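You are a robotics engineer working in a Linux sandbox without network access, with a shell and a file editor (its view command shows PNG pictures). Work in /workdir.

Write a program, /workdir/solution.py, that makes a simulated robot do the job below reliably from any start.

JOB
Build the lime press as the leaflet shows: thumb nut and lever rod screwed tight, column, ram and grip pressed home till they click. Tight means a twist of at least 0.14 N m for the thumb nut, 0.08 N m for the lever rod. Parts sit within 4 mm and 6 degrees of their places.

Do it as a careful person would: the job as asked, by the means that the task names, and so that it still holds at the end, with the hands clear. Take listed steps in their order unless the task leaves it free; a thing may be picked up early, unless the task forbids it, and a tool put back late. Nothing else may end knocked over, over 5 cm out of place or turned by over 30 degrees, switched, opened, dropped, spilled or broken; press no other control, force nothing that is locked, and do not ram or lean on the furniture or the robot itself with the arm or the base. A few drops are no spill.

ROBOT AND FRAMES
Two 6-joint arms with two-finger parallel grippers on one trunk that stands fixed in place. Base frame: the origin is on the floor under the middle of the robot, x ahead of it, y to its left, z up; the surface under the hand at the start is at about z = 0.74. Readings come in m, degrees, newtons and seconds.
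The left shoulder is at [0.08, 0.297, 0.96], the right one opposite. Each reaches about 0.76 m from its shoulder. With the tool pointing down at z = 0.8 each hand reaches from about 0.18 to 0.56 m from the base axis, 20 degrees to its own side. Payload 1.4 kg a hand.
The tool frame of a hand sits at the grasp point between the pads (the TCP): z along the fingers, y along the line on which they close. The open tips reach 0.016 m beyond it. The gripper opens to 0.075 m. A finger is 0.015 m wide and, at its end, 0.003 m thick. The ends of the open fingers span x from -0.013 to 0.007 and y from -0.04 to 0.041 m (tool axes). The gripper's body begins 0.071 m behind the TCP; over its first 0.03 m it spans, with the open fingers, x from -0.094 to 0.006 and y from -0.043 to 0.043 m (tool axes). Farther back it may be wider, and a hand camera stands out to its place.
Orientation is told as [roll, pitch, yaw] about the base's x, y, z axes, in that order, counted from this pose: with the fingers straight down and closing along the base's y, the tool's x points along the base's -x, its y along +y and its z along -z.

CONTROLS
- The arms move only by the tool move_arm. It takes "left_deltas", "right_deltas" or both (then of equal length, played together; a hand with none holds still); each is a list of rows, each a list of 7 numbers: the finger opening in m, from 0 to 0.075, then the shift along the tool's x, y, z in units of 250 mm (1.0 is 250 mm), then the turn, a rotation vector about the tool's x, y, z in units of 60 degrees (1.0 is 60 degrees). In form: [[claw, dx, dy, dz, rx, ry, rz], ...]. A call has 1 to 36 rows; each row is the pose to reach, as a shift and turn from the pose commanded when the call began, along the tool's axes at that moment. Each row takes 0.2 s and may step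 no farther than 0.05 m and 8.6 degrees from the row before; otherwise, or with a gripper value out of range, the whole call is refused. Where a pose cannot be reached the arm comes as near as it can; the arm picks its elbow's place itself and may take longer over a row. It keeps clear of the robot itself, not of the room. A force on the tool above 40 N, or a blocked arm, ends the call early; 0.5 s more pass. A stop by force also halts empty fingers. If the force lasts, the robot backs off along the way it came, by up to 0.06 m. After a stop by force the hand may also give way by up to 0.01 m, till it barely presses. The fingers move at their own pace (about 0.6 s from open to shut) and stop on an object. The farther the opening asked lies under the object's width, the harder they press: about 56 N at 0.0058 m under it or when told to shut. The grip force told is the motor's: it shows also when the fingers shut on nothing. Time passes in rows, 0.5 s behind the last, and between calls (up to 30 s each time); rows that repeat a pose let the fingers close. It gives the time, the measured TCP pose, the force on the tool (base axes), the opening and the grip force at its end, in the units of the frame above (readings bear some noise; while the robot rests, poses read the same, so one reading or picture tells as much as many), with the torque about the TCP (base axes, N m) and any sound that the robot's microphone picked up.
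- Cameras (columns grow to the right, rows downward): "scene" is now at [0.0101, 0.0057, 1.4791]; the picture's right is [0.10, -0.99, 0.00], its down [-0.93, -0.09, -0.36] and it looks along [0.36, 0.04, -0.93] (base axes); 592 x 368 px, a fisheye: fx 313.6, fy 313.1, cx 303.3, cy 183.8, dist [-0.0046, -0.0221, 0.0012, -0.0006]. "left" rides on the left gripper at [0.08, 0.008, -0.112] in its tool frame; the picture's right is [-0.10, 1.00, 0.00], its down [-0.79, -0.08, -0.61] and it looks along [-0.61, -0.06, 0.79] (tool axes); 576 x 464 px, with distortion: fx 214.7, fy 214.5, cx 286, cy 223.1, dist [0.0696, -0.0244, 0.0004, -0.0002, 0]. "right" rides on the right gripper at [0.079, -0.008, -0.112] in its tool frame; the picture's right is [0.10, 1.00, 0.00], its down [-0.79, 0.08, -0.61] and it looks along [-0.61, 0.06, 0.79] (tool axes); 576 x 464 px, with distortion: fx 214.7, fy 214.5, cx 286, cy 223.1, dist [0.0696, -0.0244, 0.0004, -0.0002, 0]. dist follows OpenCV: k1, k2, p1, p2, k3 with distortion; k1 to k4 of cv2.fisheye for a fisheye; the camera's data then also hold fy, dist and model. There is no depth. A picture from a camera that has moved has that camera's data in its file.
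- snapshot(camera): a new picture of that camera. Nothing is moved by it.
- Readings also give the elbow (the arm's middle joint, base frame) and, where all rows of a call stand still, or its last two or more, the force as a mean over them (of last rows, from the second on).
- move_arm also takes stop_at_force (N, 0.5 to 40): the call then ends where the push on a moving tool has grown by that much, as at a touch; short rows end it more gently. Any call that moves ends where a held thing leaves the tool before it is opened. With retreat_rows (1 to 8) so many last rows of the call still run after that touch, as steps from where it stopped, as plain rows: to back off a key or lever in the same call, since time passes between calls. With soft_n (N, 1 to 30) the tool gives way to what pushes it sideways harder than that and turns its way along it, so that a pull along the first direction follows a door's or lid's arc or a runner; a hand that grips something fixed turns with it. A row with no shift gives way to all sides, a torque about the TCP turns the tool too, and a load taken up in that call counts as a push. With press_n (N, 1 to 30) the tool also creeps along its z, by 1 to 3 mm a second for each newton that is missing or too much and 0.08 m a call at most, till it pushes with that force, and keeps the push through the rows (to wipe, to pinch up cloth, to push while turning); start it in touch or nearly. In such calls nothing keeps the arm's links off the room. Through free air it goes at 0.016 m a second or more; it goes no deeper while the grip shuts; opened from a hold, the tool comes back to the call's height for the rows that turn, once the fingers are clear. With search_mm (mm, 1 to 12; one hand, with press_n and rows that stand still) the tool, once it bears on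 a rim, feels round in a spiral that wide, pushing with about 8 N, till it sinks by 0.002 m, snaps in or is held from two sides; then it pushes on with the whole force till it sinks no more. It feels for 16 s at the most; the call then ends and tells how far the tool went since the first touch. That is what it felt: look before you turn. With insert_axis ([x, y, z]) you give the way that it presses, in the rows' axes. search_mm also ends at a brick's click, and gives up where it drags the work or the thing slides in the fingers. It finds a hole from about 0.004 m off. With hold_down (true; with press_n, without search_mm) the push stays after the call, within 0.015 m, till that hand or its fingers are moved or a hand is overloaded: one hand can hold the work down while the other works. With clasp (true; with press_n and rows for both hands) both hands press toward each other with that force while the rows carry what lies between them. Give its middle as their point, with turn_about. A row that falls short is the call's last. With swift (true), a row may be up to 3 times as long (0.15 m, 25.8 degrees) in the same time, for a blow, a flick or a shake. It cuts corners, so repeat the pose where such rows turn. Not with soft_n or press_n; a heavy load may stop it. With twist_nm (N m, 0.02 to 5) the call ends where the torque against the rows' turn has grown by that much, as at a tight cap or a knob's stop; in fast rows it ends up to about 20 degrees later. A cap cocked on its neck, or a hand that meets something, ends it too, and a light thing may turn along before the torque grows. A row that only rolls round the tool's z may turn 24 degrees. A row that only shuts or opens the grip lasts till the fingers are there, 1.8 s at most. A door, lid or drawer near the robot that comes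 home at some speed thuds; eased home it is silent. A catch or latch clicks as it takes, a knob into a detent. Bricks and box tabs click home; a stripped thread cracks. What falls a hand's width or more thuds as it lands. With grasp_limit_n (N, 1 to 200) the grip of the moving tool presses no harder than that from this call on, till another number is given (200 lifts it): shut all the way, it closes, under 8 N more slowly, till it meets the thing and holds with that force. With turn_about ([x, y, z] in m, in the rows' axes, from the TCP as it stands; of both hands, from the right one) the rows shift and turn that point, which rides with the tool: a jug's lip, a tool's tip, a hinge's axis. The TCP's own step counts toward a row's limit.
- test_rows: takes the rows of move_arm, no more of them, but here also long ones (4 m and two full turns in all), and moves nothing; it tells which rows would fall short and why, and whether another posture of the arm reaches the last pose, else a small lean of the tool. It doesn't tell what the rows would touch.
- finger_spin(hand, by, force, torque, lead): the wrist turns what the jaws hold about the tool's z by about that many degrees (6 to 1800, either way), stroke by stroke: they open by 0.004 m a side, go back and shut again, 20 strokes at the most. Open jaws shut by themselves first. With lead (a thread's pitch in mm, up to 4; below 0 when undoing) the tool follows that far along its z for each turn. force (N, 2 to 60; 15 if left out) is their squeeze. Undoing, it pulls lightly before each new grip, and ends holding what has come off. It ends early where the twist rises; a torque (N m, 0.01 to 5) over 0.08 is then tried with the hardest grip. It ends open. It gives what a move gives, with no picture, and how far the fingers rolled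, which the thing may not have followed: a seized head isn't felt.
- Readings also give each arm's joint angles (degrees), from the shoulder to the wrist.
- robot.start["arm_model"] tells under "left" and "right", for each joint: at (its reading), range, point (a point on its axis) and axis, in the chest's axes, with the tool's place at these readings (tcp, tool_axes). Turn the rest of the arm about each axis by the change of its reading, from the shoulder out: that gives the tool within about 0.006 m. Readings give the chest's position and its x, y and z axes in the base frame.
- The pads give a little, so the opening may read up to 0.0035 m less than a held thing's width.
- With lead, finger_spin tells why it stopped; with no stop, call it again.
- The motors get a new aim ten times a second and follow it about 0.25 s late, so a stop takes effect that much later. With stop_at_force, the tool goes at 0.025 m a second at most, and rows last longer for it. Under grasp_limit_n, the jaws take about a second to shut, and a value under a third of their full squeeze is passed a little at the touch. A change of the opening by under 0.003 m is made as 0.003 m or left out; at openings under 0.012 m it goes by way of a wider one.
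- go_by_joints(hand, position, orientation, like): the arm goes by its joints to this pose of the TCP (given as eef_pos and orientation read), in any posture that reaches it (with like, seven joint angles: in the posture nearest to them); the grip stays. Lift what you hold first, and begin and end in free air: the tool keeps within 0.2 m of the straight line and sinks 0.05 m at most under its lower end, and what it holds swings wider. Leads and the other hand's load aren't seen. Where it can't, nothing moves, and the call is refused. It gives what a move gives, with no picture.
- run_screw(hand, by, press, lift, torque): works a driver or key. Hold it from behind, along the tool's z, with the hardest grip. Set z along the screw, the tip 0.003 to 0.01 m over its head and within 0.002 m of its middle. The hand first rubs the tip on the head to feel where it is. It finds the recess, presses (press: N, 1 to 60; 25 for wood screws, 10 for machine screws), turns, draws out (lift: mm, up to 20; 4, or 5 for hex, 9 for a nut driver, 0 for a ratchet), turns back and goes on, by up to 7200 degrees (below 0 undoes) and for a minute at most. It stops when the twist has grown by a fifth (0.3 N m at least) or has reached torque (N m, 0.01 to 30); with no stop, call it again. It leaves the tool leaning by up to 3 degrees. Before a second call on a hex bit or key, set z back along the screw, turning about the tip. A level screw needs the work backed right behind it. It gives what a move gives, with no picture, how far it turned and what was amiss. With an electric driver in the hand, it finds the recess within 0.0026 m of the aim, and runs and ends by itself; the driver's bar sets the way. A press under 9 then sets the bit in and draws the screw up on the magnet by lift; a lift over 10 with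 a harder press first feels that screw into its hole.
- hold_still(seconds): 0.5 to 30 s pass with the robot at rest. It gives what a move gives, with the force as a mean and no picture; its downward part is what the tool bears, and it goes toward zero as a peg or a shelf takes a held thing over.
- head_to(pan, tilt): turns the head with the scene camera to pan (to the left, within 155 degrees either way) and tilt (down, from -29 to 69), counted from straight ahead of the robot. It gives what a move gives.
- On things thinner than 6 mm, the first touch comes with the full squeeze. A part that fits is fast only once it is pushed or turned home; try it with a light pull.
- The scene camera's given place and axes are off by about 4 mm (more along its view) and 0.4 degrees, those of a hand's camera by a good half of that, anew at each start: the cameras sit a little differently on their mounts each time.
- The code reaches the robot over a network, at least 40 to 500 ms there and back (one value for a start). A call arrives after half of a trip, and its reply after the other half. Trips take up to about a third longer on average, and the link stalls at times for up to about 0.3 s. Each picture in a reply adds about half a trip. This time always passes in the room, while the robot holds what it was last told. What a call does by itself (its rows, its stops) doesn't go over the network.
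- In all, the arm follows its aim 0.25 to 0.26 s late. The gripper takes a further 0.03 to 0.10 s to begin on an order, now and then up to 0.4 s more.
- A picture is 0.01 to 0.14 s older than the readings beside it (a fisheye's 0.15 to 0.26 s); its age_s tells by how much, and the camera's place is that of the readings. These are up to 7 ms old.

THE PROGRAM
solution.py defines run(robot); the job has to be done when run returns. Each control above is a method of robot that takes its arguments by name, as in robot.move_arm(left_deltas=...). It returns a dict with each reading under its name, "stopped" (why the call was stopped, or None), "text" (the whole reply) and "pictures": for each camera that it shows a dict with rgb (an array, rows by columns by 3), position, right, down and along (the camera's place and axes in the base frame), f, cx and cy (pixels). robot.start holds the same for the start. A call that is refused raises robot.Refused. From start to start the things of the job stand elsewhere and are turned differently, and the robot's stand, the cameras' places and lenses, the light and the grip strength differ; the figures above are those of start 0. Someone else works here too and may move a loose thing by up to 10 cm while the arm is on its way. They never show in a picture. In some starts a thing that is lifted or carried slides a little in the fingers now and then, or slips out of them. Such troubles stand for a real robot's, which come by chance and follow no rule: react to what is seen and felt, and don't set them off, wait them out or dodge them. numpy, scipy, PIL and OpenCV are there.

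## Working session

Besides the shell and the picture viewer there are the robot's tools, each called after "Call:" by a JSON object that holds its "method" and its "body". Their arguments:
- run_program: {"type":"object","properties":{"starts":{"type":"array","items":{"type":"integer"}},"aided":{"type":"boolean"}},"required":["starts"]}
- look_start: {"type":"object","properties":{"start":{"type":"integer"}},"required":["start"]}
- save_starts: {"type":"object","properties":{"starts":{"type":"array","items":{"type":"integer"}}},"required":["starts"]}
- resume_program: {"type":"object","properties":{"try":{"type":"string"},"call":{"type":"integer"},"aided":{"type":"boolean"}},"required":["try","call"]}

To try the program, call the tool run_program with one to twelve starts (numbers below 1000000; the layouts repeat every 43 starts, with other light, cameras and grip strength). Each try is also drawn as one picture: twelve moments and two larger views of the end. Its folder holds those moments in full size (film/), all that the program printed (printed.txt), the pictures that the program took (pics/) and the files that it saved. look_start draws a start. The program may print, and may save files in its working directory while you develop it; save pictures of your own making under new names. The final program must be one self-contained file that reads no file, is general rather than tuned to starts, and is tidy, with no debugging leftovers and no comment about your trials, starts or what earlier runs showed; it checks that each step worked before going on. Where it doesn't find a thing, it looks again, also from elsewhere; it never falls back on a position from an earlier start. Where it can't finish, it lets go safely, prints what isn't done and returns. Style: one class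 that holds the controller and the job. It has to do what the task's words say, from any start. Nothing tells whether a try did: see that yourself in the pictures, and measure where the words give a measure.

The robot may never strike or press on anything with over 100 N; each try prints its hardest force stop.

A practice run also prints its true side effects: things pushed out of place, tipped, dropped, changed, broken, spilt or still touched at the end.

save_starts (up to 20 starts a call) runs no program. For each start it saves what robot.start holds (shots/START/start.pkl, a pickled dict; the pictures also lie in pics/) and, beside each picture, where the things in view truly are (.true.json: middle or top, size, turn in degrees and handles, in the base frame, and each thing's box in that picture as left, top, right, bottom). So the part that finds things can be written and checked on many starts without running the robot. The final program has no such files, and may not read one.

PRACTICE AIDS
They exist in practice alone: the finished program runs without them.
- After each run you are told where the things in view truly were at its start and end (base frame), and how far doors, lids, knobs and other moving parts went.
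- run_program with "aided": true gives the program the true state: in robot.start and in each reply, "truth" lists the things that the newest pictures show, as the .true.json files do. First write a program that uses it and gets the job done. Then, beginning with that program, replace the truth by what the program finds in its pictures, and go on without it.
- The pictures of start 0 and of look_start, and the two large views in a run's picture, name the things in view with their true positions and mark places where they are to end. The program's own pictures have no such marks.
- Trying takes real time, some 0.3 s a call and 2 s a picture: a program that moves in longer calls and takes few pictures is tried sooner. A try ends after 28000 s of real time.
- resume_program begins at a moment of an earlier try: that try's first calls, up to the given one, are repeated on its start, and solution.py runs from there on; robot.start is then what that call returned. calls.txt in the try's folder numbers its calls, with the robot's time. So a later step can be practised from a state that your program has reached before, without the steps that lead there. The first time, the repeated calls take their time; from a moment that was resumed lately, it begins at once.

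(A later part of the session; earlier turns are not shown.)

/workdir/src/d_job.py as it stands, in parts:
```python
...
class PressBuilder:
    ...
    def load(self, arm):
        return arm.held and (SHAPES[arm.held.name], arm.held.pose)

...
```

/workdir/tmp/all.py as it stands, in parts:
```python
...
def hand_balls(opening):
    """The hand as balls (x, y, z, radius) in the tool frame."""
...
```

```bash
cd /workdir && cat src/e_find.py dev/devbot.py dev/p5.py dev/tr.py dev/off.py dev/v7.py
```

```text
    # -------------------------------------------------------------- finding things

    def overview(self, pan=0):
        """A picture of the table from the head, with the arms blocked out."""
        if abs(self.reply["head pan, tilt"] - np.array([pan, 58])).max() > 1:
            self.take_reply(self.robot.head_to(pan=pan, tilt=58))
            self.take_reply(self.robot.hold_still(seconds=0.5))
        view = make_view(self.robot.snapshot(camera="scene")["pictures"]["scene"])
        for arm in self.arms.values():
            block_out_hand(view, self.tool(arm), self.width(arm))
        return view

    def guesses(self, view, name, toppled=False):
        """The poses in which a thing best explains the patches that nothing else does."""
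        base, form, material = self.things["base"], SHAPES[name], MATERIAL.get(name, "steel")
        shown = open_table(view, base, [*self.bodies(set(self.things) - set(self.group(name))), (TRUNK, np.eye(4))])
        if shown.mean() < 0.03:
            return []
        symmetry = PARTS[name].symmetry if name in PARTS else 1
        rests = resting_poses(form, symmetry)
        rests = rests if toppled else rests[1:2] if name == "grip" else rests[:1]
        found = []
        for patch, rest in itertools.product(patches(materials(view, base)[material] & shown), rests):
            span = 360 if abs(rest[2, 2]) < 0.99 else 360 // symmetry if symmetry else 1
            laid = [(*overlay(view, patch, shown, form, upright(0, 0, 0, yaw * DEG) @ rest,
                              0.005 if material == "steel" else np.inf), yaw) for yaw in range(0, span, 10)]
            for _ in range(3):
                overlap, T, yaw = max(laid, key=lambda guess: guess[0], default=(0, None, 0))
                if overlap > 0.35 and (name != "holder" or T[:3, 0] @ (T - base)[:3, 3] > 0):
                    found.append(Record(overlap=overlap, pose=T))
                laid = [guess for guess in laid if abs(wrap(guess[2] - yaw, span)) > 25]
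        return sorted(found, key=lambda guess: -guess.overlap)[:12]

    def confirm(self, name, T, views, doubt=6):
        """Refines a pose in the hand pictures that show it best; gives it with the share of its edges found."""
        form, others = SHAPES[name], self.bodies(set(self.things) - set(self.group(name)))
        rays = [view.pose[:3, 3] - apply(T, form.middle) for view in views]
        worth = [len(visible_edges(view, [(form, T)], others)) * abs(ray[2]) ** 0.5 / norm(ray) ** 1.5
                 for view, ray in zip(views, rays)]
        spins = name == "holder" or PARTS[name].symmetry or abs(T[2, 2]) < 0.99
        cov, shares = spread(np.array([doubt, doubt, 0.1]), np.array([0.01, 0.01, 1.5 * doubt if spins else 0.01])), []
        for k in np.argsort(worth)[::-1][:4]:
            frame, prior = pose(apply(T, form.middle)), cov + spread(0.4 if len(views) == 1 else 1, 0.1)
            seen = fit(views[k], [(SHAPES[each], T @ at) for each, at in self.group(name).items()], frame, prior, others)
            if seen.count:
                gain = cov @ np.linalg.inv(prior)
                T = nudged(T, frame, gain @ seen.step)
                cov = cov - gain @ (prior - np.linalg.inv(seen.info + np.linalg.inv(prior))) @ gain.T
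                shares.append(seen.share)
        return Record(pose=T, share=sum(shares) / max(len(shares), min(2, len(views))))

    def best_guess(self, name, guesses, views):
        """The guess that the hand pictures bear out best, or None."""
        best = Record(score=0.5, pose=None)
        for guess in guesses:
            seen = self.confirm(name, guess.pose, views)
            if seen.share + 0.3 * guess.overlap > best.score and seen.share > 0.28:
                best = Record(score=seen.share + 0.3 * guess.overlap, pose=seen.pose)
        return best.pose

    def group(self, name):
        """The things that move along with this one, and their places on it."""
        racked = self.racked if name == "holder" else ()
        return {name: np.eye(4), **{each: pose(np.array(IN_HOLDER[each]) * MM) for each in racked}}

    def note(self, name, T):
        """Records where a thing is; None if that is not known."""
        for each, at in self.group(name).items():
            self.things.pop(each, None)
            if T is not None:
                self.things[each] = T @ at

    def survey(self):
        """Finds the base, calibrates both arms on it and finds all the parts."""
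        for arm in self.arms.values():
            self.find_fingers(arm, self.robot.start["pictures"][arm.side])
            self.anchor(arm)
            self.slide(arm, tool_pose((*self.tool(arm)[:2, 3], 1.05), 0, 30 * DEG), 0.03)
        for arm in self.arms.values():
            self.park(arm)
        for pan in (0, 15, -15):
            view = self.overview(pan)
            base = find_base(view)
            if base is not None:
                break
        else:
            raise Trouble("the base is nowhere to be seen")
        self.note("base", base)
        self.note("leaflet", find_leaflet(view, base))
        for guess in self.guesses(view, "holder")[:1]:
            self.note("holder", guess.pose)
        self.clutter, pictures = [(NEIGHBOURS, base), (shape([box(400, 450, 0, 40, 140, 40)]), base)], []
        for arm in self.arms.values():
            pictures += self.calibrate(arm)
            self.park(arm)
        self.clutter.pop()
        view = self.overview(pan)
        for name in LOOSE:
            self.note(name, self.best_guess(name, self.guesses(view, name), pictures))
        for name in LOOSE:
            if name not in self.things:
                self.search(name)

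    def peek(self, point):
        """Hand pictures of a point on the table, from both arms if they get there."""
        views = []
        for arm in self.arms.values():
            choices = self.viewpoints(arm, point, (0.24, 0.3, 0.38), (-15, 0, 15, 30, 45, 60))
            eyes = (self.tool(arm, choices) @ arm.mount)[:, :3, 3] - point if len(choices) else np.zeros((0, 3))
            for k in np.argsort(-eyes[:, 2] / norm(eyes) ** 2)[:3]:
                try:
                    arm.opening = OPEN
                    self.travel(arm, self.tool(arm, choices[k]))
                except Trouble:
                    continue
                views.append(self.look(arm))
                self.park(arm)
                break
        return views

    def search(self, name):
        """Looks for a thing that is not where it was, first from the head and then from near by."""
        self.note(name, None)
        for arm in self.arms.values():
            self.park(arm)
        for pan in (0, 12, -12):
            guesses, spots = self.guesses(self.overview(pan), name, name != "holder"), []
            for guess in guesses:
                spot = apply(guess.pose, SHAPES[name].middle)
                if len(spots) < 3 and all(norm(spot - other) > 0.08 for other in spots):
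                    spots.append(spot)
            for spot in spots + [apply(self.things["base"], (0.1, 0, 0))]:
                views = self.peek(spot)
                near = [guess for view in views for guess in self.guesses(view, name, name != "holder")]
                self.note(name, self.best_guess(name, guesses + near, views) if views else None)
                if name in self.things:
                    return
        raise Trouble(f"the {name} is nowhere to be seen")

    def sight_part(self, arm, name):
        """Measures a resting part from close by, also if it has been moved."""
        view, loose = self.look(arm), "holder" if name in self.racked else name
        T, form = self.things[loose], SHAPES[loose]
        around = pose(apply(T, form.middle))
        turns = (0, 30, -30) if name == "sleeve" else (0, 180) if tilt_of(T) > 1 else (0,)
        fits = [self.confirm(loose, nudged(T, around, np.r_[np.zeros(5), turn * DEG]), [view], 4) for turn in turns]
        if max(seen.share for seen in fits) < 0.42:
            fits += [self.confirm(loose, guess.pose, [view], 4) for guess in self.guesses(view, loose)]
        best = max(fits, key=lambda seen: seen.share)
        self.note(loose, best.pose if best.share > 0.28 else None)
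        if name not in self.things:
            raise Trouble(f"the {loose} is not where it was")
        if name in self.racked:
            frame = pose(apply(self.things[name], SHAPES[name].middle))
            seen = self.fit_things(view, [name], frame, spread(np.array([1, 1, 0.3]), np.array([0.5, 0.5, 0.01])))
            self.things[name] = nudged(self.things[name], frame, seen.step * (seen.share > 0.25))


# ================= development layer
import pickle, base64, time, traceback, sys
np.set_printoptions(precision=2, suppress=True, linewidth=200)
TRUE = {'press base': 'base', 'square column': 'column', 'juice cup': 'cup', 'ring arm': 'ring arm', 'funnel': 'funnel', 'strainer cone': 'strainer',
        'pressing dome': 'dome', 'spacer sleeve': 'sleeve', 'gear head': 'gear head', 'thumb nut': 'nut', 'ram': 'ram', 'lever rod': 'rod', 'lever grip': 'grip', 'parts holder': 'holder', 'leaflet': 'leaflet'}
MID = {'ring arm': (-46, 0), 'gear head': (-36, -11)}
U = np.array([1e3, 1e3, 1e3, 57.3, 57.3, 57.3])
def true_pose(t):
    n = TRUE[t['name']]; yaw = (t['yaw'] + (0 if n == 'holder' else 90)) * DEG
    if n == 'grip' and t['foot_top_z'][1] - t['foot_top_z'][0] < 0.04:
        return pose(t['centre'], rotation((0, 0, yaw)) @ rotation((0, np.pi / 2, 0))) @ pose((0, 0, -0.027))
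    return upright(*t['centre'][:2], t['foot_top_z'][0], yaw) @ pose((*(-np.array(MID.get(n, (0, 0))) * MM), 0))
class Spy:
    def __init__(s, robot): s.r = robot; s.start = robot.start; s.Refused = robot.Refused; s.n = 0; s.truth = {}; s.note(robot.start); s.trace = []
    def note(s, r):
        for t in r.get('truth') or []:
            if t['name'] in TRUE and not (t['name'] in ('parts holder', 'leaflet') and t['centre'][1] > 0.33): s.truth[TRUE[t['name']]] = dict(t, n=s.n)
    def __getattr__(s, k):
        def call(**kw):
            r = getattr(s.r, k)(**kw); s.n += 1; s.note(r)
            extra = [l for l in r['text'].split('\n') if not l.startswith(('left', 'right', 'chest', 'head', 'time', 'stops so'))] if k != 'snapshot' else []
            if 'out of reach' in r['text']: extra = [l for l in r['text'].split('\n') if 'reach' in l]
            if extra: log('   >>', s.n, extra)
            return r
        return call
TRACE = []
LOG = open('log.txt', 'w')
def log(*a): print(*a, file=LOG, flush=True)
class Dev(PressBuilder):
    keep = True
    def __init__(s, robot):
        super().__init__(Spy(robot))
    def look(s, arm):
        v = super().look(arm)
        if s.keep: s.dump(v, arm.side)
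        return v
    def overview(s, pan=0):
        v = super().overview(pan); s.dump(v, 'scene'); return v
    def dump(s, v, side):
        pickle.dump(dict(view={k: x for k, x in vars(v).items() if k not in ('tones', 'arm')}, side=side, state={k: x for k, x in vars(s).items() if k not in ('robot', 'reply', 'trace')}, why=sys._getframe(3).f_code.co_name + ' ' + sys._getframe(2).f_code.co_name, widths={k: x for k, x in s.reply.items() if 'width' in k}, things=dict(s.things), built=list(s.built), racked=list(s.racked), truth={k: t for k, t in s.robot.truth.items() if t['n'] == s.robot.n},
                         arms={h: (s.tool(a), s.width(a), a.held and dict(vars(a.held))) for h, a in s.arms.items()}), open(f'v{s.robot.n:04d}.pkl', 'wb'))
    def fit_things(s, view, names, frame, cov, places=None):
        r = super().fit_things(view, names, frame, cov, places); s.fits = getattr(s, 'fits', []) + ['%s%.0f/%d' % (names[0][:2] if names[0] != 'base' else 'P', r.share * 100, r.count)]; return r
    def send(s, arm, aims, **options):
        q0 = arm.q
        try: return super().send(arm, aims, **options)
        finally: TRACE.append(dict(n=s.robot.n, side=arm.side, who=sys._getframe(2).f_code.co_name, q0=q0, aim=arm.aim, q=arm.q, heading=arm.heading, bias=arm.bias.copy(), friction=arm.friction, F=s.reply[arm.side + '_contact_force'], M=s.reply[arm.side + '_moment'], w=s.width(arm), grip=s.reply[arm.side + '_gripper_force'], held=arm.held and (arm.held.name, arm.held.pose), tool=s.tool(arm)))
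    def check_hold(s, arm, view):
        s.flush(); before = arm.held.pose; super().check_hold(arm, view); n = arm.held.name; t = s.robot.truth.get(n)
        off = t and t['n'] >= s.robot.n - 1 and apply(inv(s.things['base']) @ s.tool(arm) @ arm.held.pose, SHAPES[n].middle) - apply(inv(s.true_base()), t['centre'])
        f = s.flush()
        if arm.held.pose is not before or (off is not False and off is not None and norm(off) > 0.004): log('   HOLD', s.robot.n, n, 'slid', short(untwist(arm.held.pose @ inv(before)) * U), 'error', off is not False and off is not None and short(off * 1e3), t and t['tilt'], f)
    def flush(s):
        f, s.fits = getattr(s, 'fits', []), []
        return ' '.join(f[-10:])
    def save(s, tag):
        pickle.dump(TRACE, open('trace.pkl', 'wb')); state = {k: v for k, v in vars(s).items() if k not in ('robot', 'reply')}
        pickle.dump(state, open(f"state_{tag.replace(' ', '')}_{s.robot.n}.pkl", 'wb')); log('== state', tag, s.robot.n, 't', s.reply.get('time_s'))
    @classmethod
    def resumed(cls, robot, blob, n):
        s = cls.__new__(cls); vars(s).update(pickle.loads(base64.b64decode(blob))); s.robot = Spy(robot); s.robot.n = n; s.reply = robot.start
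        if 'left_eef_pos' not in s.reply: s.take_reply(s.robot.hold_still(seconds=0.5))
        return s
    def true_base(s):
        b = s.things['base']; return upright(round(b[0, 3] / 0.05 + 0.1) * 0.05 - 0.005, round((b[1, 3] - 0.03) / 0.05) * 0.05 + 0.03, TABLE)
    def error(s, n):
        t = s.robot.truth.get(n)
        if t is None or n not in s.things: return None
        return short((apply(inv(s.things['base']) @ s.things[n], SHAPES[n].middle) - apply(inv(s.true_base()), t['centre'])) * 1e3) + ('' if t['n'] >= s.robot.n - 1 else 'old')
    def survey(s):
        if 'base' in s.things: return
        super().survey(); s.flush(); log('survey', {n: s.error(n) for n in (*MATERIAL, 'cup', 'strainer', 'dome', 'nut')}, 'leaflet' in s.things); s.save('survey')
    def sight_load(s, arm, touching=False):
        s.flush(); r = super().sight_load(arm, touching); log('   load', s.robot.n, 'touch' * touching, 'est', s.where(arm), 'true', s.true_off(arm.held.name), s.flush()); return r
    def where(s, arm): return short(untwist(inv(s.things['base'] @ PARTS[arm.held.name].seat) @ s.tool(arm) @ arm.held.pose) * U)
    def true_off(s, n):
        t = s.robot.truth.get(n)
        if t is None or t['n'] < s.robot.n - 1: return None
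        return '%s yaw %d tilt %d' % (short((inv(s.true_base() @ PARTS[n].seat) @ np.r_[t['centre'], 1])[:3] * 1e3 - (*MID.get(n, (0, 0)), SHAPES[n].size[2] * 500)), t['yaw'] + 90, t['tilt'])
    def confirm(s, name, T, views, doubt=6):
        r = super().confirm(name, T, views, doubt); s.fits = getattr(s, 'fits', []) + ['%s~%.2f' % (name, r.share)]; return r
    def sight_part(s, arm, name):
        before = s.error(name); s.flush()
        try: super().sight_part(arm, name)
        finally: log('   part', s.robot.n, name, 'error', before, '->', s.error(name), s.flush())
    def search(s, name):
        log('   search', name, s.robot.n, s.robot.truth.get(name)); s.save('search'); super().search(name); log('   found', s.error(name), 'tilt %.0f' % (tilt_of(s.things[name]) / DEG), s.robot.truth.get(name))
    def tell(s, arm, tag, pic=False):
        log('  ', tag, s.robot.n, s.where(arm), 'F', s.reply[arm.side + '_contact_force'], 'w', s.width(arm), *((s.look(s.other(arm)) and s.true_off(arm.held.name),) if pic else ()))
    def plan(s, name, early=False):
        t = time.process_time(); p = super().plan(name, early)
        if p: log('---', name, 'early' * early, p.arm.side, p.take.kind, 'score %.1f' % p.score, 'stop', None if p.stop is None else short(untwist(p.stop) * U), 'cpu %.1f' % (time.process_time() - t), 't', s.reply.get('time_s'))
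        return p
    def probe(s, arm, aside):
        super().probe(arm, aside); s.tell(arm, 'probe')
    def sinks(s, arm):
        r = super().sinks(arm)
        return r
    def stir(s, arm, *a, **k):
        super().stir(arm, *a, **k); s.tell(arm, 'stir')
    def lower(s, arm):
        s.save(arm.held.name + 'in'); super().lower(arm); s.tell(arm, 'lowered', bool(s.robot.truth))
    def swing(s, arm, goal, height, force=0):
        m = super().swing(arm, goal, height, force)
        if arm.opening == 0:
            if s.robot.truth: s.keep, k = False, s.keep; s.look(arm); s.keep = k
            log('   swing %.0f h %.1f' % (goal / DEG, height * 1e3), s.where(arm), 'M %.2f' % m, 'w', s.width(arm), s.true_off(arm.held.name))
        return m
    def press(s, arm, force, rows=3):
        r = super().press(arm, force, rows); s.tell(arm, 'press %g' % force); return r
    def is_seated(s, arm, name):
        s.flush(); r = super().is_seated(arm, name)
        log('   seated', name, r, short(untwist(inv(s.things['base'] @ PARTS[name].seat) @ s.things[name]) * U), 'true', s.true_off(name), s.flush()); return r
    def recover(s, arm):
        if arm.side == 'left': log('!!! trouble', s.robot.n, sys.exc_info()[1]); s.save('trouble')
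        super().recover(arm)
    def install(s, name):
        if name in s.built: return
        super().install(name); s.save(name)
def short(v): return '[' + ' '.join('%.1f' % x for x in v) + ']'
def begin(robot):
    return Dev.resumed(robot, BLOB, CALL) if BLOB else Dev(robot)
"""offline plans on surveyed layouts"""
from s4 import *
def world(k):
    f=f'tmp/world{k}.pkl'
    if os.path.exists(f): things=pickle.load(open(f,'rb')); s=Dev.__new__(Dev); vars(s).update(pickle.load(open(glob.glob(f'runs/022_start{k}/state_calib*')[0],'rb'))); s.things=things; s.racked=list(IN_HOLDER)
    else:
        s,v,V=state(k); s.racked=list(IN_HOLDER)
        for name in (*MATERIAL,'cup','strainer','dome','nut'): s.note(name,s.best_guess(name,s.guesses(v,name),V))
        pickle.dump(s.things,open(f,'wb'))
    s.mishaps=[]; s.clutter=[(NEIGHBOURS,s.things['base'])]; s.reply={'left_gripper_width':.075,'right_gripper_width':.075}; return s
def plans(s):
    out=[]
    for n in PARTS:
        if n in s.things and n not in s.racked:
            b=s.plan(n,True)
            if b: s.things[n]=b.stop; out.append('early:'+n)
    for n in PARTS:
        if n in s.things:
            try:
                b=s.plan(n); out.append('%s%d%s%.0f'%(b.arm.side[0],b.take.pitch,'/' if b.stop is None else '*',b.score))
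            except Trouble: out.append('--%s--'%n)
        else: out.append('?'+n)
        s.things[n]=s.seat(n); s.built.append(n); s.racked=[x for x in s.racked if x!=n]
    return out
if __name__=='__main__':
  for k in map(int,sys.argv[1:]):
    s=world(k); print('%2d'%k,' '.join('%-6s'%o for o in plans(s)),flush=True)
from core import *
def trace(run): return pickle.load(open(f'runs/{run}/trace.pkl','rb'))
if __name__=='__main__':
    run,a,b=sys.argv[1],int(sys.argv[2]),int(sys.argv[3])
    T={int(l.split()[0]):l.split()[1] for l in open(f'runs/{run}/calls.txt') if l.split()[0].isdigit()}
    np.set_printoptions(precision=1)
    for t in trace(run):
        if a<=t['n']<=b: print(t['n'],T.get(t['n']),t['side'][0],t['who'][:8].ljust(8),'tcp',t['tool'][:3,3]*1e3,'lag',(t['aim']-t['q'])/DEG,'F',t['F'],'w %.1f g %.0f'%(t['w']*1e3,t['grip']),t['held'] and t['held'][0])
"""offline access to logged views with the state at their time"""
from v5 import *
import copy, collections, os
exec(open('/workdir/dev/devbot.py').read().replace("open('log.txt', 'w')","open('/dev/null','w')"))
def case(f):
    d=load(f); s=PressBuilder.__new__(PressBuilder); vars(s).update(d['state']); s.reply=d['widths']; d['s']=s; d['f']=f[5:-4]
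    if d['side']!='scene': d['v'].arm=s.arms[d['side']]
    return d
def cases(pattern,why=''):
    for f in sorted(glob.glob(f'runs/{pattern}/v*.pkl')):
        d=pickle.load(open(f,'rb'))
        if why in d.get('why',''): yield case(f)
def true_base(s):
    b=s.things['base']; return upright(round(b[0,3]/0.05+0.1)*0.05-0.005,round((b[1,3]-0.03)/0.05)*0.05+0.03,TABLE)
def err(d,n,T=None):
    s=d['s']; t=d['truth'].get(n)
    if t is None: return None
    T=s.places()[n] if T is None else T
    return (apply(inv(s.things['base'])@T,SHAPES[n].middle)-apply(inv(true_base(s)),t['centre']))*1e3
from v5 import *
def show(run,n,name,half=0.05,size=380,gain=1.5,draw=True):
    d=load(f"runs/{run}/v{n:04d}.pkl"); v=d['v']
    T=d['things'].get(name)
    for h,(tool,w,held) in d['arms'].items():
        if held and held['name']==name: T=tool@held['pose']
    E=visible_edges(v,[(SHAPES[name],T)],[(SHAPES[k],P) for k,P in d['things'].items() if k!=name])
    return label(zoom(v,apply(T,SHAPES[name].middle),half,size,gain,[E] if draw else []),f'{run} {n} {name}')
if __name__=='__main__':
    a=sys.argv[1:]; draw=a[0]!='-'; a=a[0 if draw else 1:]
    cv2.imwrite('tmp/a.png',tile([show(x.split(':')[0],int(x.split(':')[1]),x.split(':')[2].replace('_',' '),*map(float,x.split(':')[3:]),draw=draw) for x in a],4))
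```

```bash
cd /workdir && cat src/c_vision.py; cat dev/core.py
```

```text
# ------------------------------------------------------------------ pictures

def project(view, points):
    """Pixels of points given in the camera's frame."""
    depth = np.maximum(points[..., 2], 1e-3)
    x, y, d = points[..., 0] / depth, points[..., 1] / depth, view.dist
    r2 = x * x + y * y + 1e-18
    if view.fisheye:
        t = np.arctan(np.sqrt(r2))
        scale = t * np.polyval([*d[::-1], 1], t * t) / np.sqrt(r2)
        u, v = x * scale, y * scale
    else:
        r2 = np.minimum(r2, 3.2)
        scale = 1 + r2 * (d[0] + r2 * (d[1] + r2 * d[4]))
        u = x * scale + 2 * d[2] * x * y + d[3] * (r2 + 2 * x * x)
        v = y * scale + d[2] * (r2 + 2 * y * y) + 2 * d[3] * x * y
    return np.stack([u, v], -1) * view.focal + view.centre


def make_view(picture):
    rgb = np.ascontiguousarray(picture["rgb"][..., :3])
    red, green, blue = cv2.split(cv2.GaussianBlur(rgb.astype(np.float32), (0, 0), 0.5))
    axes = Rotation.from_matrix(np.array([picture["right"], picture["down"], picture["along"]]).T)
    return Record(rgb=rgb, tones=np.dstack([(red + green + blue) / 3, 1.5 * (green - red), red - blue]),
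                  focal=np.array([picture["f"], picture["fy"]]), centre=np.array([picture["cx"], picture["cy"]]),
                  dist=picture["dist"], fisheye=picture["model"] == "fisheye",
                  pose=pose(picture["position"], axes.as_matrix()),
                  free=cv2.copyMakeBorder(np.ones((rgb.shape[0] - 8, rgb.shape[1] - 8), np.uint8), 4, 4, 4, 4, 0))


def block_out(view, points, grow=2):
    """Marks what a convex body, given by its corners in the world, covers in the picture."""
    points = apply(inv(view.pose), points)
    steps = np.linspace(0, 1, 4)[:, None, None, None]
    points = (points[:, None] * steps + points[None] * (1 - steps)).reshape(-1, 3)
    points = points[points[:, 2] > 0.3 * norm(points)]
    if len(points) > 2:
        hull = cv2.convexHull(project(view, points).round().astype(np.int32))
        cv2.fillConvexPoly(view.free, hull, 0)
        cv2.polylines(view.free, [hull], True, 0, 2 * grow)


def block_out_hand(view, tool, opening):
    for finger in finger_slices(opening):
        for k in range(len(finger) - 1):
            block_out(view, apply(tool, finger[k:k + 2].reshape(-1, 3)))
    for ends in HAND_BOXES:
        block_out(view, apply(tool, list(itertools.product(*ends.T))))


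def is_free(view, points):
    """Whether points in the camera's frame show in the picture, with no hand before them."""
    u, v = project(view, points).round().astype(int).T
    rows, columns = view.free.shape
    return (points[:, 2] > 0.02) & (view.free[np.clip(v, 0, rows - 1), np.clip(u, 0, columns - 1)] > 0)


def visible_edges(view, bodies, others=()):
    """World rows of point and direction on the edges of (shape, pose) bodies that the view should show."""
    eye, found = view.pose[:3, 3], []
    for form, T in bodies:
        edges = contours(form, apply(inv(T), eye))
        edges = np.hstack([apply(T, edges[:, :3]), edges[:, 3:] @ T[:3, :3].T])
        edges = edges[is_free(view, apply(inv(view.pose), edges[:, :3]))]
        for other, place in (*bodies, *others):
            if other is not form:
                back = inv(place)
                edges = edges[~hidden(other.solids, apply(back, edges[:, :3]), apply(back, eye))]
        found.append(edges)
    return np.vstack(found)


def edge_profiles(view, edges, frame, reach):
    """For each edge point: the contrast at offsets across it, and its pixels of travel per twist of frame."""
    to_camera = inv(view.pose)
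    points = apply(to_camera, edges[:, :3])
    pixels = project(view, points)
    slope = np.stack([project(view, points + 1e-5 * axis) - pixels for axis in to_camera[:3, :3].T], -1) / 1e-5
    along = (slope @ edges[:, 3:, None])[..., 0]
    along /= norm(along)[:, None] + 1e-9
    across = along[:, ::-1] * [1, -1]
    pull = (across[:, None] @ slope)[:, 0]
    travel = np.hstack([pull @ frame[:3, :3], np.cross(edges[:, :3] - frame[:3, 3], pull) @ frame[:3, :3]])
    offsets = np.arange(-2 * reach - 1, 2 * reach + 2) / 2
    tones = 0
    for step in (-1, 0, 1):
        at = (pixels[:, None] + across[:, None] * offsets[:, None] + along[:, None] * step).astype(np.float32)
        tones = tones + cv2.remap(view.tones, at, None, cv2.INTER_CUBIC, borderMode=cv2.BORDER_REPLICATE) / 3
    light = uniform_filter1d(tones[..., 0], 9, axis=1)[:, 1:-1] + 20
    return offsets[1:-1], norm(tones[:, 2:] - tones[:, :-2]) / light, travel


def search_twist(offsets, contrast, travel, cov):
    """The twist that lays most edge points on contrast, found by narrowing down random trials."""
    random = np.random.default_rng(0)
    strength, rows = contrast / (contrast + 0.05), np.arange(len(travel))
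    mean, root, rarity = np.zeros(6), np.linalg.cholesky(cov), np.linalg.inv(cov)
    for blur in offsets[-1] * np.array([0.3, 0.2, 0.14, 0.1, 0.07, 0.05, 0.03]) + 0.4:
        smooth = gaussian_filter1d(maximum_filter1d(strength, int(blur) + 1, axis=1), blur, axis=1)
        trials = mean + random.standard_normal((1500, 6)) @ root.T
        at = np.clip((2 * (trials @ travel.T - offsets[0]) + 0.5).astype(int), 0, len(offsets) - 1)
        score = smooth[rows, at].mean(1) - 0.002 * (trials @ rarity * trials).sum(1)
        best = trials[np.argsort(-score)[:70]]
        mean, root = best.mean(0), np.linalg.cholesky(1.5 * np.cov(best.T) + 1e-6 * cov)
    return mean


def fit(view, bodies, frame, cov, others=()):
    """Lays the edges of (shape, pose) bodies on the picture's, moving them together by a twist of frame.

    cov is what is believed of that twist beforehand. The result holds the twist, the information that
    the picture gives about it, the share of the edges that was found (in all, and of those that lie
    across the vertical), and how many were looked for.
    """
    step, rarity = np.zeros(6), np.linalg.inv(cov)
    result = Record(step=step, info=np.zeros((6, 6)), share=0.0, across=0.0, count=0)
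    reach, searches = 24, 0
    for window in (0, 0, 3, 2, 2):
        moved = frame @ twist(step)
        edges = visible_edges(view, [(form, moved @ inv(frame) @ T) for form, T in bodies], others)
        if len(edges) < 12:
            return result
        edges = edges[::1 + len(edges) // 500]
        offsets, contrast, travel = edge_profiles(view, edges, moved, window or reach)
        if not window:
            left = cov * (0.1 if searches else 1)
            doubt = np.sqrt(np.percentile((travel @ left * travel).sum(1), 90))
            if doubt > 0.8:
                keep = np.abs(offsets) <= 3 * doubt + 2
                step = step + search_twist(offsets[keep], contrast[:, keep], travel, left)
            reach, searches = int(min(24, doubt + 4)), searches + 1
            continue
        before, here, after = contrast[:, :-2], contrast[:, 1:-1], contrast[:, 2:]
        peaks = here * (here >= before) * (here > after) * np.exp(-(offsets[1:-1] / window) ** 2)
        k, rows = peaks.argmax(1), np.arange(len(edges))
        a, b, c = before[rows, k], here[rows, k], after[rows, k]
        gap = offsets[1:-1][k] + 0.5 * np.clip(0.5 * (a - c) / (a - 2 * b + c - 1e-9), -0.5, 0.5)
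        trust = (peaks[rows, k] > 0) * (b > 0.015) * b / (b + 0.04)
        change = np.zeros(6)
        for _ in range(6):
            weight = trust / (1 + ((gap - travel @ change) / (0.25 * window)) ** 2)
            scaled = travel.T * weight / 0.4 ** 2 / max(3, len(edges) / 40)
            info = scaled @ travel
            change = np.linalg.solve(info + rarity, scaled @ gap - rarity @ step)
        step = step + change
    across = np.average(weight, weights=np.abs(travel[:, :3] @ frame[2, :3]))
    return Record(step=step, info=info, share=weight.mean(), across=across, count=len(edges))


def range_doubt(view, form, T, frame):
    """One picture judges distance by size, so a small error of a shape puts it far off along the ray."""
    ray = frame[:3, :3].T @ (apply(T, form.middle) - view.pose[:3, 3]) * 0.9 * MM / np.sort(form.size)[1]
    return block_diag(np.outer(ray, ray), np.zeros((3, 3))) + spread(0.15, 0.02)


# ------------------------------------------------------------------ the table from above

CELL = 0.002
AREA = np.array([(0.1, -0.62), (0.95, 0.72)])


def from_above(view, height):
    """The picture laid on a level plane over the table (rows along x, columns along y), and what of it shows."""
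    x, y = np.meshgrid(*(np.arange(a, b, CELL) for a, b in AREA.T), indexing="ij")
    at = project(view, apply(inv(view.pose), np.dstack([x, y, np.full_like(x, TABLE + height)]))).astype(np.float32)
    return (cv2.remap(view.rgb, at, None, cv2.INTER_LINEAR).astype(np.float32),
            cv2.remap(view.free, at, None, cv2.INTER_NEAREST) > 0)


def is_green(rgb):
    return rgb[..., 1] > 1.17 * np.maximum(rgb[..., 0], rgb[..., 2]) + 2


def blobs(mask):
    """The table positions of the cells of each connected patch."""
    count, labels = cv2.connectedComponents(mask.astype(np.uint8))
    return [np.argwhere(labels == k) * CELL + AREA[0] for k in range(1, count)]


def find_base(view):
    """The base is the one large green plate; gives its pose, or None."""
    rgb, shown = from_above(view, 0.018)
    green = cv2.morphologyEx((is_green(rgb) & shown).astype(np.uint8), cv2.MORPH_CLOSE, np.ones((7, 7)))
    best = Record(share=0.3, pose=None)
    for cells in blobs(cv2.morphologyEx(green, cv2.MORPH_OPEN, np.ones((25, 25)))):
        if not 0.015 < len(cells) * CELL ** 2 < 0.028:
            continue
        long_side = np.linalg.eigh(np.cov(cells.T))[1][:, 1]
        for sense in (1, -1):
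            T = upright(*cells.mean(0), TABLE, np.arctan2(sense * long_side[1], sense * long_side[0]))
            seen = fit(view, [(SHAPES["base"], T)], T, spread(np.array([5, 5, 0.01]), np.array([0.01, 0.01, 4])))
            if seen.share > best.share:
                best = Record(share=seen.share, pose=level(T @ twist(seen.step)))
    return best.pose


# ------------------------------------------------------------------ finding loose things

BENCH = np.array([(-0.245, -0.4), (0.53, 0.48)])
LEAN = 28 * DEG


def pixels_of(view, points):
    return project(view, apply(inv(view.pose), points))


def bench_grid(base, step):
    """Points on the part of the table that belongs to this job."""
    x, y = np.meshgrid(*(np.linspace(a, b, int((b - a) / step)) for a, b in BENCH.T))
    return apply(base, np.dstack([x, y, 0 * x]))


def materials(view, base):
    """Masks of what each pixel shows, judged by its tone against the table's wood."""
    tone = np.log(cv2.GaussianBlur(view.rgb.astype(np.float32), (0, 0), 0.6) + 4)
    points = bench_grid(base, 0.01).reshape(-1, 3)
    u, v = pixels_of(view, points[is_free(view, apply(inv(view.pose), points))]).round().astype(int).T
    red, green, blue = np.moveaxis(tone - np.median(tone[v, u], 0), -1, 0)
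    light, painted = (red + green + blue) / 3, 2 * green - red - blue > 0.25
    apart = cv2.dilate(painted.astype(np.uint8), np.ones((3, 3))) == 0
    return {"green": painted, "brown": (green - red < -0.08) & (light < -0.2), "black": (light < -0.7) & apart,
            "steel": ((blue - red > 0.2) | (light < -0.7)) & apart}


def silhouette(view, form, T, depth=np.inf):
    """What a shape covers in the picture, each of its solids down to this depth under its top."""
    mask = np.zeros_like(view.free)
    for points in (apply(T, hull) for hull in form.hulls):
        points[:, 2] = np.maximum(points[:, 2], points[:, 2].max() - depth)
        points = apply(inv(view.pose), points)
        if points[:, 2].min() > 0.02:
            cv2.fillConvexPoly(mask, cv2.convexHull((8 * project(view, points)).astype(np.int32)), 1, 8, 3)
    return mask


def find_leaflet(view, base):
    """The pose of the leaflet, from the border between its paper and the table; None if there is none."""
    masks = materials(view, base)
    paper = cv2.blur((masks["steel"] | masks["green"]).astype(np.float32), (3, 3))
    inside = [(0, y, 0.008) for y in np.linspace(-0.2, 0.2, 15)]
    inside += [(0, y, z) for y in (-0.204, 0.204) for z in np.linspace(0.02, 0.12, 5)]
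    outside = np.array(inside) + ([(0, 0, -0.016)] * 15 + [(0, -0.014, 0)] * 5 + [(0, 0.014, 0)] * 5)
    places = np.array([(x, y, 0) for x in np.arange(0.1, 0.32, 0.004) for y in np.arange(-0.15, 0.3, 0.005)])
    best = Record(score=0.5, pose=None)
    for yaw in np.arange(-20, 21, 2) * DEG:
        T = base @ upright(0, 0, 0, yaw) @ pose(rot=rotation((0, LEAN, 0)))
        at = pixels_of(view, apply(T, np.vstack([inside, outside])) + places[:, None]).astype(np.float32)
        scores = cv2.remap(paper, at, None, cv2.INTER_LINEAR) @ np.repeat([1, -1], len(inside)) / len(inside)
        if scores.max() > best.score:
            best = Record(score=scores.max(), pose=shifted(T, places[scores.argmax()]))
    return best.pose


def plane_point(view, pixel, height):
    """Where the ray through a pixel meets a level plane."""
    xy = (np.asarray(pixel) - view.centre) / view.focal
    for _ in range(12):
        xy += (pixel - project(view, np.r_[xy, 1])) / view.focal
    ray = view.pose[:3, :3] @ np.r_[xy, 1]
    return view.pose[:3, 3] + ray * (height - view.pose[2, 3]) / ray[2]


def open_table(view, base, bodies):
    """The pixels that show the bare table or something unknown on it."""
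    grid, mask = bench_grid(base, 0.02), np.zeros_like(view.free)
    border = np.vstack([grid[0], grid[:, -1], grid[-1, ::-1], grid[::-1, 0]])
    cv2.fillPoly(mask, [pixels_of(view, border).round().astype(np.int32)], 1)
    for form, T in bodies:
        mask[cv2.dilate(silhouette(view, form, T), np.ones((5, 5))) > 0] = 0
    return mask & view.free


def patches(mask, least=14):
    """The larger connected patches of a mask, with small gaps and all holes filled."""
    mask = binary_fill_holes(cv2.morphologyEx(mask.astype(np.uint8), cv2.MORPH_CLOSE, np.ones((3, 3))))
    count, labels, stats, _ = cv2.connectedComponentsWithStats(
        cv2.morphologyEx(mask.astype(np.uint8), cv2.MORPH_OPEN, np.ones((2, 2))))
    return [labels == k for k in range(1, count) if stats[k, cv2.CC_STAT_AREA] >= least]


def overlay(view, patch, shown, form, rest, depth):
    """Slides a shape in a resting pose over a patch; gives the best overlap and the pose at it."""
    middle = np.argwhere(patch).mean(0)[::-1]
    height = max(apply(rest, form.middle)[2], apply(rest, form.skin)[:, 2].max() - depth)
    mask = silhouette(view, form, shifted(rest, plane_point(view, middle, height) * (1, 1, 0)), depth)
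    u, v, w, h = cv2.boundingRect(mask)
    reach = max(w, h) // 2
    windows = (np.pad(image, reach)[v:v + h + 2 * reach, u:u + w + 2 * reach] for image in (patch, shown))
    common, seen = (cv2.matchTemplate(window.astype(np.float32), mask[v:v + h, u:u + w].astype(np.float32),
                                      cv2.TM_CCORR) for window in windows)
    scores = common / (patch.sum() + np.maximum(0.85 * np.maximum(seen, 0.3 * mask.sum()) - common, 0))
    best = np.argwhere(scores > scores.max() - 0.01).mean(0)[::-1] - reach
    return scores.max(), shifted(rest, plane_point(view, middle + best, height) * (1, 1, 0))
"""loads the src files into one namespace"""
import glob,pickle,sys,time
_src=''.join(open(_f).read() for _f in sorted(glob.glob('/workdir/src/[a-z]_*.py'))); open('/workdir/tmp/all.py','w').write(_src); exec(compile(_src,'/workdir/tmp/all.py','exec'))
np.set_printoptions(precision=3,suppress=True,linewidth=200)
def tile(ims,n):
    h=max(i.shape[0] for i in ims); w=max(i.shape[1] for i in ims)
    ims=[np.pad(i,((0,h-i.shape[0]),(0,w-i.shape[1]),(0,0))) for i in ims]
    while len(ims)%n: ims.append(ims[0]*0)
    return np.vstack([np.hstack(ims[i:i+n]) for i in range(0,len(ims),n)])
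def label(im,t,y=14):
    cv2.putText(im,str(t),(3,y),cv2.FONT_HERSHEY_SIMPLEX,0.45,(255,0,255),1,cv2.LINE_AA); return im
def zoom(view,P,half,n=300,gain=1.2,edges=(),mask=False):
    """virtual upright view aimed at P with edge points drawn"""
    c=view.pose[:3,3]; z=np.array(P)-c; D=norm(z); z=z/D
    x=np.cross(z,UP) if abs(z[2])<0.97 else view.pose[:3,0]*(1 if view.fisheye else -1); x=x-z*(x@z); x/=norm(x); y=np.cross(z,x)
    a,b=np.meshgrid(*[((np.arange(n)+.5)/n*2-1)*half]*2)
    m=project(view,apply(inv(view.pose),P+a[...,None]*x+b[...,None]*y)).astype(np.float32)
    im=np.clip(cv2.remap(np.ascontiguousarray(view.rgb[...,::-1]),m,None,cv2.INTER_CUBIC)*gain,0,255).astype(np.uint8)
    if mask:
        f=cv2.remap(view.free,m,None,cv2.INTER_NEAREST); im[cv2.Canny(f*255,50,100)>0]=(255,255,0)
    for E,col in zip(edges,((255,0,255),(0,255,255),(0,0,255),(255,128,0))):
        v=E[:,:3]-c; u=np.stack([v@x,v@y],1)/(v@z)[:,None]*D/half*n/2+n/2-0.5
        for p in u: cv2.circle(im,tuple(np.round(p*8).astype(int)),5,col,-1,cv2.LINE_AA,3)
    return im
def read_pose(r,h): return pose(r[h+'_eef_pos'],Rotation.from_euler('xyz',r[h+'_orientation'],degrees=True).as_matrix()@np.diag([-1.,1,-1]))
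import json
def truth_file(s,cam='scene'):
    T=json.load(open(f'/workdir/shots/{s}/pics/000_{cam}.true.json')); return [v for v in T.values() if isinstance(v,list)][0]
```

```bash
cd /workdir && export OMP_NUM_THREADS=1 OPENBLAS_NUM_THREADS=1 && cat > dev/t1.py <<'E'
from core import *
import collections
D=pickle.load(open('runs/025_start0/tests.pkl','rb'))
c=collections.Counter(re.sub(r'[\d.]+','N',d[5])[:150] for d in D)
for k,v in c.most_common(12): print(v,repr(k))
E
python3 dev/t1.py
```

```text
477 'every row is in reach'
56 "right hand would fall short: row N (row N: the arm would meet the robot's body; short by N m and N degrees; no clear posture reaches the last pose fro"
53 "left hand would fall short: row N (row N: the arm would meet the robot's body; short by N m and N degrees; no clear posture reaches the last pose from"
30 'left hand would fall short: row N (row N: joint N at its end (N is at the shoulder); short by N m and N degrees; another posture of the arm reaches th'
19 'right hand would fall short: row N (row N: joint N at its end (N is at the shoulder); short by N m and N degrees; another posture of the arm reaches t'
16 'right hand would fall short: row N, N (row N: joint N at its end (N is at the shoulder); short by N m and N degrees; another posture of the arm reache'
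12 'left hand would fall short: row N, N (row N: joint N at its end (N is at the shoulder); short by N m and N degrees; another posture of the arm reaches'
9 'left hand would fall short: row N, N (row N: joint N at its end (N is at the shoulder); short by N m and N degrees; no clear posture reaches the last '
8 'right hand would fall short: row N, N (row N: joint N at its end (N is at the shoulder); short by N m and N degrees; no clear posture reaches the last'
4 "left hand would fall short: row N (row N: the arm would meet the robot's body; short by N m and N degrees; another posture of the arm reaches the last"
4 "right hand would fall short: row N, N (row N: the arm can't take that pose from this posture; short by N m and N degrees; another posture of the arm r"
4 'right hand would fall short: row N, N (row N: the arm would meet the other arm; short by N m and N degrees; another posture of the arm reaches the las'
```

```bash
cd /workdir && export OMP_NUM_THREADS=1 OPENBLAS_NUM_THREADS=1 && cat > dev/t1.py <<'E'
from core import *
import collections
D=pickle.load(open('runs/025_start0/tests.pkl','rb'))
ok=[d for d in D if d[5].startswith('every')]; bad=[d for d in D if "robot's body" in d[5]]
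print(len(ok),len(bad))
def cat(d):
    hand=hand_balls(round(d[3],3)); g=d[4]; n=len(hand); r=hand[:,3]
    return np.array([g[:n][r<=0.0071].min(), g[:n][r==0.019].min(), g[:n][r==0.034].min(), g[:n][r==0.008].min(), g[:n][r==0.022].min(), g[n:].min()])*1e3
A=np.array([cat(d) for d in ok]); B=np.array([cat(d) for d in bad])
np.set_printoptions(precision=0)
print('fingers body motor bracket camera links')
for k in range(6):
    a=A[A.argmin(1)==k,k]; b=B[B.argmin(1)==k,k]
    print(k,'ok',len(a),np.percentile(a,[0,5,25,50]) if len(a) else '', 'bad',len(b),np.percentile(b,[25,50,75,90,100]) if len(b) else '')
for d in sorted(bad,key=lambda d:-cat(d).min())[:40]:
    T=d[1]; print(cat(d),d[0][0],T[:3,3]*1e3,'z',T[:3,2]*100,'x',T[:3,0]*100,d[3],re.findall(r'short by ([\d.]+) m and ([\d.]+)',d[5]))
E
python3 dev/t1.py
```

```text
477 113
fingers body motor bracket camera links
0 ok 204 [ 1.  7. 16. 26.] bad 72 [ 3.  6. 12. 17. 30.]
1 ok 28 [ 3. 21. 30. 39.] bad 23 [ 7. 16. 20. 21. 25.]
2 ok 0  bad 0 
3 ok 1 [15. 15. 15. 15.] bad 0 
4 ok 234 [ 0.  2. 11. 20.] bad 17 [ 1.  3.  7. 14. 24.]
5 ok 10 [ 0.  1. 25. 34.] bad 1 [11. 11. 11. 11. 11.]
[30. 41. 77. 61. 52. 75.] l [215. 444. 759.] z [ 25. -40. -88.] x [ 47. -74.  47.] 0.04 [('0.054', '0.0')]
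[27. 28. 57. 64. 73. 62.] l [232. 419. 772.] z [ 18. -34. -92.] x [ 43. -82.  39.] 0.04 [('0.038', '0.0')]
[26. 25. 37. 61. 47. 33.] l [227. 235. 779.] z [  2. -70. -71.] x [ -2.  71. -70.] 0.04 [('0.006', '0.0')]
[24. 25. 43. 55. 66. 44.] r [ 224. -393.  771.] z [   1.    5. -100.] x [-22. -97.  -5.] 0.04 [('0.013', '0.0')]
[24. 29. 49. 86. 92. 60.] l [246. 268. 789.] z [  -2.    7. -100.] x [ 23. -97.  -7.] 0.04 [('0.004', '0.0')]
[38. 37. 67. 40. 24. 85.] l [210. 312. 828.] z [   8.    1. -100.] x [-99. -12.  -8.] 0.075 [('0.061', '0.0')]
[22. 27. 52. 62. 49. 57.] l [213. 290. 802.] z [-13. -39. -91.] x [-30. -86.  41.] 0.04 [('0.01', '0.0')]
[23. 22. 35. 66. 94. 47.] r [ 222. -438.  808.] z [ -0. -27. -96.] x [ -1. -96.  27.] 0.04 [('0.013', '0.0')]
[22. 21. 33. 59. 46. 32.] r [ 222. -267.  775.] z [  0. -15. -99.] x [  0. -99.  15.] 0.04 [('0.017', '0.0')]
[24. 21. 37. 43. 25. 43.] l [ 229. -177.  794.] z [ 11. -54. -83.] x [-16.  82. -55.] 0.04 [('0.011', '0.0')]
[22. 21. 33. 67. 92. 34.] r [ 217. -435.  766.] z [-11. -20. -97.] x [ 45.  86. -23.] 0.04 [('0.033', '0.0')]
[ 22.  20.  39.  68. 104.  60.] l [236. 411. 817.] z [ 17. -24. -96.] x [ 56. -77.  29.] 0.04 [('0.025', '0.0')]
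[22. 19. 34. 49. 33. 39.] l [ 226. -212.  807.] z [  8. -73. -68.] x [ -7.  68. -73.] 0.04 [('0.016', '0.0')]
[18. 19. 35. 66. 65. 38.] l [231.  64. 787.] z [  2.  16. -99.] x [11. 98. 17.] 0.04 [('0.026', '0.0')]
[24. 27. 51. 41. 18. 47.] r [ 217. -293.  763.] z [ -7. -17. -98.] x [-35. -92.  19.] 0.04 [('0.013', '0.0')]
[17. 18. 42. 25. 20. 41.] l [214. 363. 769.] z [   2.   -4. -100.] x [-43.  90.  -4.] 0.04 [('0.034', '0.0')]
[17. 18. 33. 61. 51. 27.] l [ 219. -206.  770.] z [ -4. -74. -67.] x [  4.  67. -74.] 0.04 [('0.023', '0.0')]
[ 17.  18.  27.  81. 125.  18.] r [278. -41. 810.] z [ 30. -40. -87.] x [ 52. -70.  50.] 0.04 [('0.018', '0.0')]
[18. 17. 43. 59. 89. 59.] r [ 214. -433.  802.] z [  9.  13. -99.] x [-56. -81. -16.] 0.04 [('0.016', '0.0')]
[17. 34. 68. 50. 33. 72.] l [198. -88. 787.] z [-33. -43. -84.] x [-51. -67.  54.] 0.04 [('0.022', '0.0')]
[17. 19. 42. 45. 37. 53.] r [ 212. -380.  796.] z [ -5. -15. -99.] x [-32. -93.  16.] 0.04 [('0.021', '0.0')]
[17. 21. 40. 75. 76. 43.] r [231. 111. 764.] z [ -5.  29. -95.] x [ 17. -94. -30.] 0.04 [('0.019', '0.0')]
[17. 17. 31. 56. 43. 40.] l [217. -67. 804.] z [ -2. -72. -69.] x [  2.  69. -72.] 0.04 [('0.023', '0.0')]
[18. 17. 28. 67. 93. 28.] l [222. 415. 762.] z [ -6.  12. -99.] x [ 45. -88. -14.] 0.04 [('0.051', '0.0')]
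[17. 16. 39. 42. 65. 42.] r [ 216. -402.  778.] z [  9.  16. -98.] x [-49. -86. -18.] 0.04 [('0.031', '0.0')]
[16. 16. 29. 57. 46. 32.] l [220.  -7. 773.] z [  -0.   -0. -100.] x [  4. 100.  -0.] 0.04 [('0.032', '0.0')]
[16. 16. 29. 57. 46. 33.] l [219. 231. 768.] z [ -1. -18. -98.] x [  3.  98. -18.] 0.04 [('0.027', '0.0')]
[15. 16. 33. 50. 37. 24.] l [212. 120. 770.] z [ -5. -49. -87.] x [ -9. -87.  49.] 0.04 [('0.039', '0.0')]
[14. 15. 46. 28. 17. 67.] l [184. 221. 809.] z [  -6.    2. -100.] x [-94.  33.   6.] 0.04 [('0.039', '0.0')]
[14. 15. 44. 61. 65. 73.] r [ 214. -378.  825.] z [   2.    9. -100.] x [-18. -98.  -9.] 0.04 [('0.005', '0.0')]
[13. 14. 29. 62. 66. 24.] r [ 231. -287.  780.] z [  5. -28. -96.] x [ 16. -94.  29.] 0.04 [('0.043', '0.0')]
[14. 12. 42. 41. 36. 57.] l [193. 438. 799.] z [  -1.    3. -100.] x [ 18. -98.  -3.] 0.04 [('0.05', '0.0')]
[31. 27. 59. 30. 12. 79.] r [ 211. -287.  822.] z [ 13.   4. -99.] x [-94. -31. -13.] 0.04 [('0.052', '0.0')]
[12. 22. 53. 22. 23. 54.] r [ 174. -443.  769.] z [  4.  12. -99.] x [35. 93. 13.] 0.075 [('0.101', '0.0')]
[12. 27. 53. 66. 75. 66.] l [216. 449. 799.] z [  -3.    9. -100.] x [ 35. -93. -10.] 0.075 [('0.013', '0.0')]
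[12. 17. 39. 82. 99. 50.] l [246. 203. 796.] z [   3.    8. -100.] x [34. 94.  9.] 0.04 [('0.02', '0.0')]
[12. 38. 73. 30. 16. 74.] l [190. 422. 760.] z [  1. -45. -89.] x [  3. -89.  45.] 0.04 [('0.079', '0.0')]
[12. 18. 50. 62. 66. 73.] r [ 198. -416.  825.] z [-14. -23. -96.] x [-50. -82.  27.] 0.04 [('0.02', '0.0')]
[ 13.  12.  25.  61. 101.  42.] l [242. 378. 817.] z [ 22. -37. -90.] x [ 47. -77.  43.] 0.04 [('0.034', '0.0')]
[17. 14. 22. 43. 27. 11.] r [ 222. -153.  772.] z [ 10.  78. -62.] x [ -8. -62. -78.] 0.04 [('0.037', '0.0')]
```

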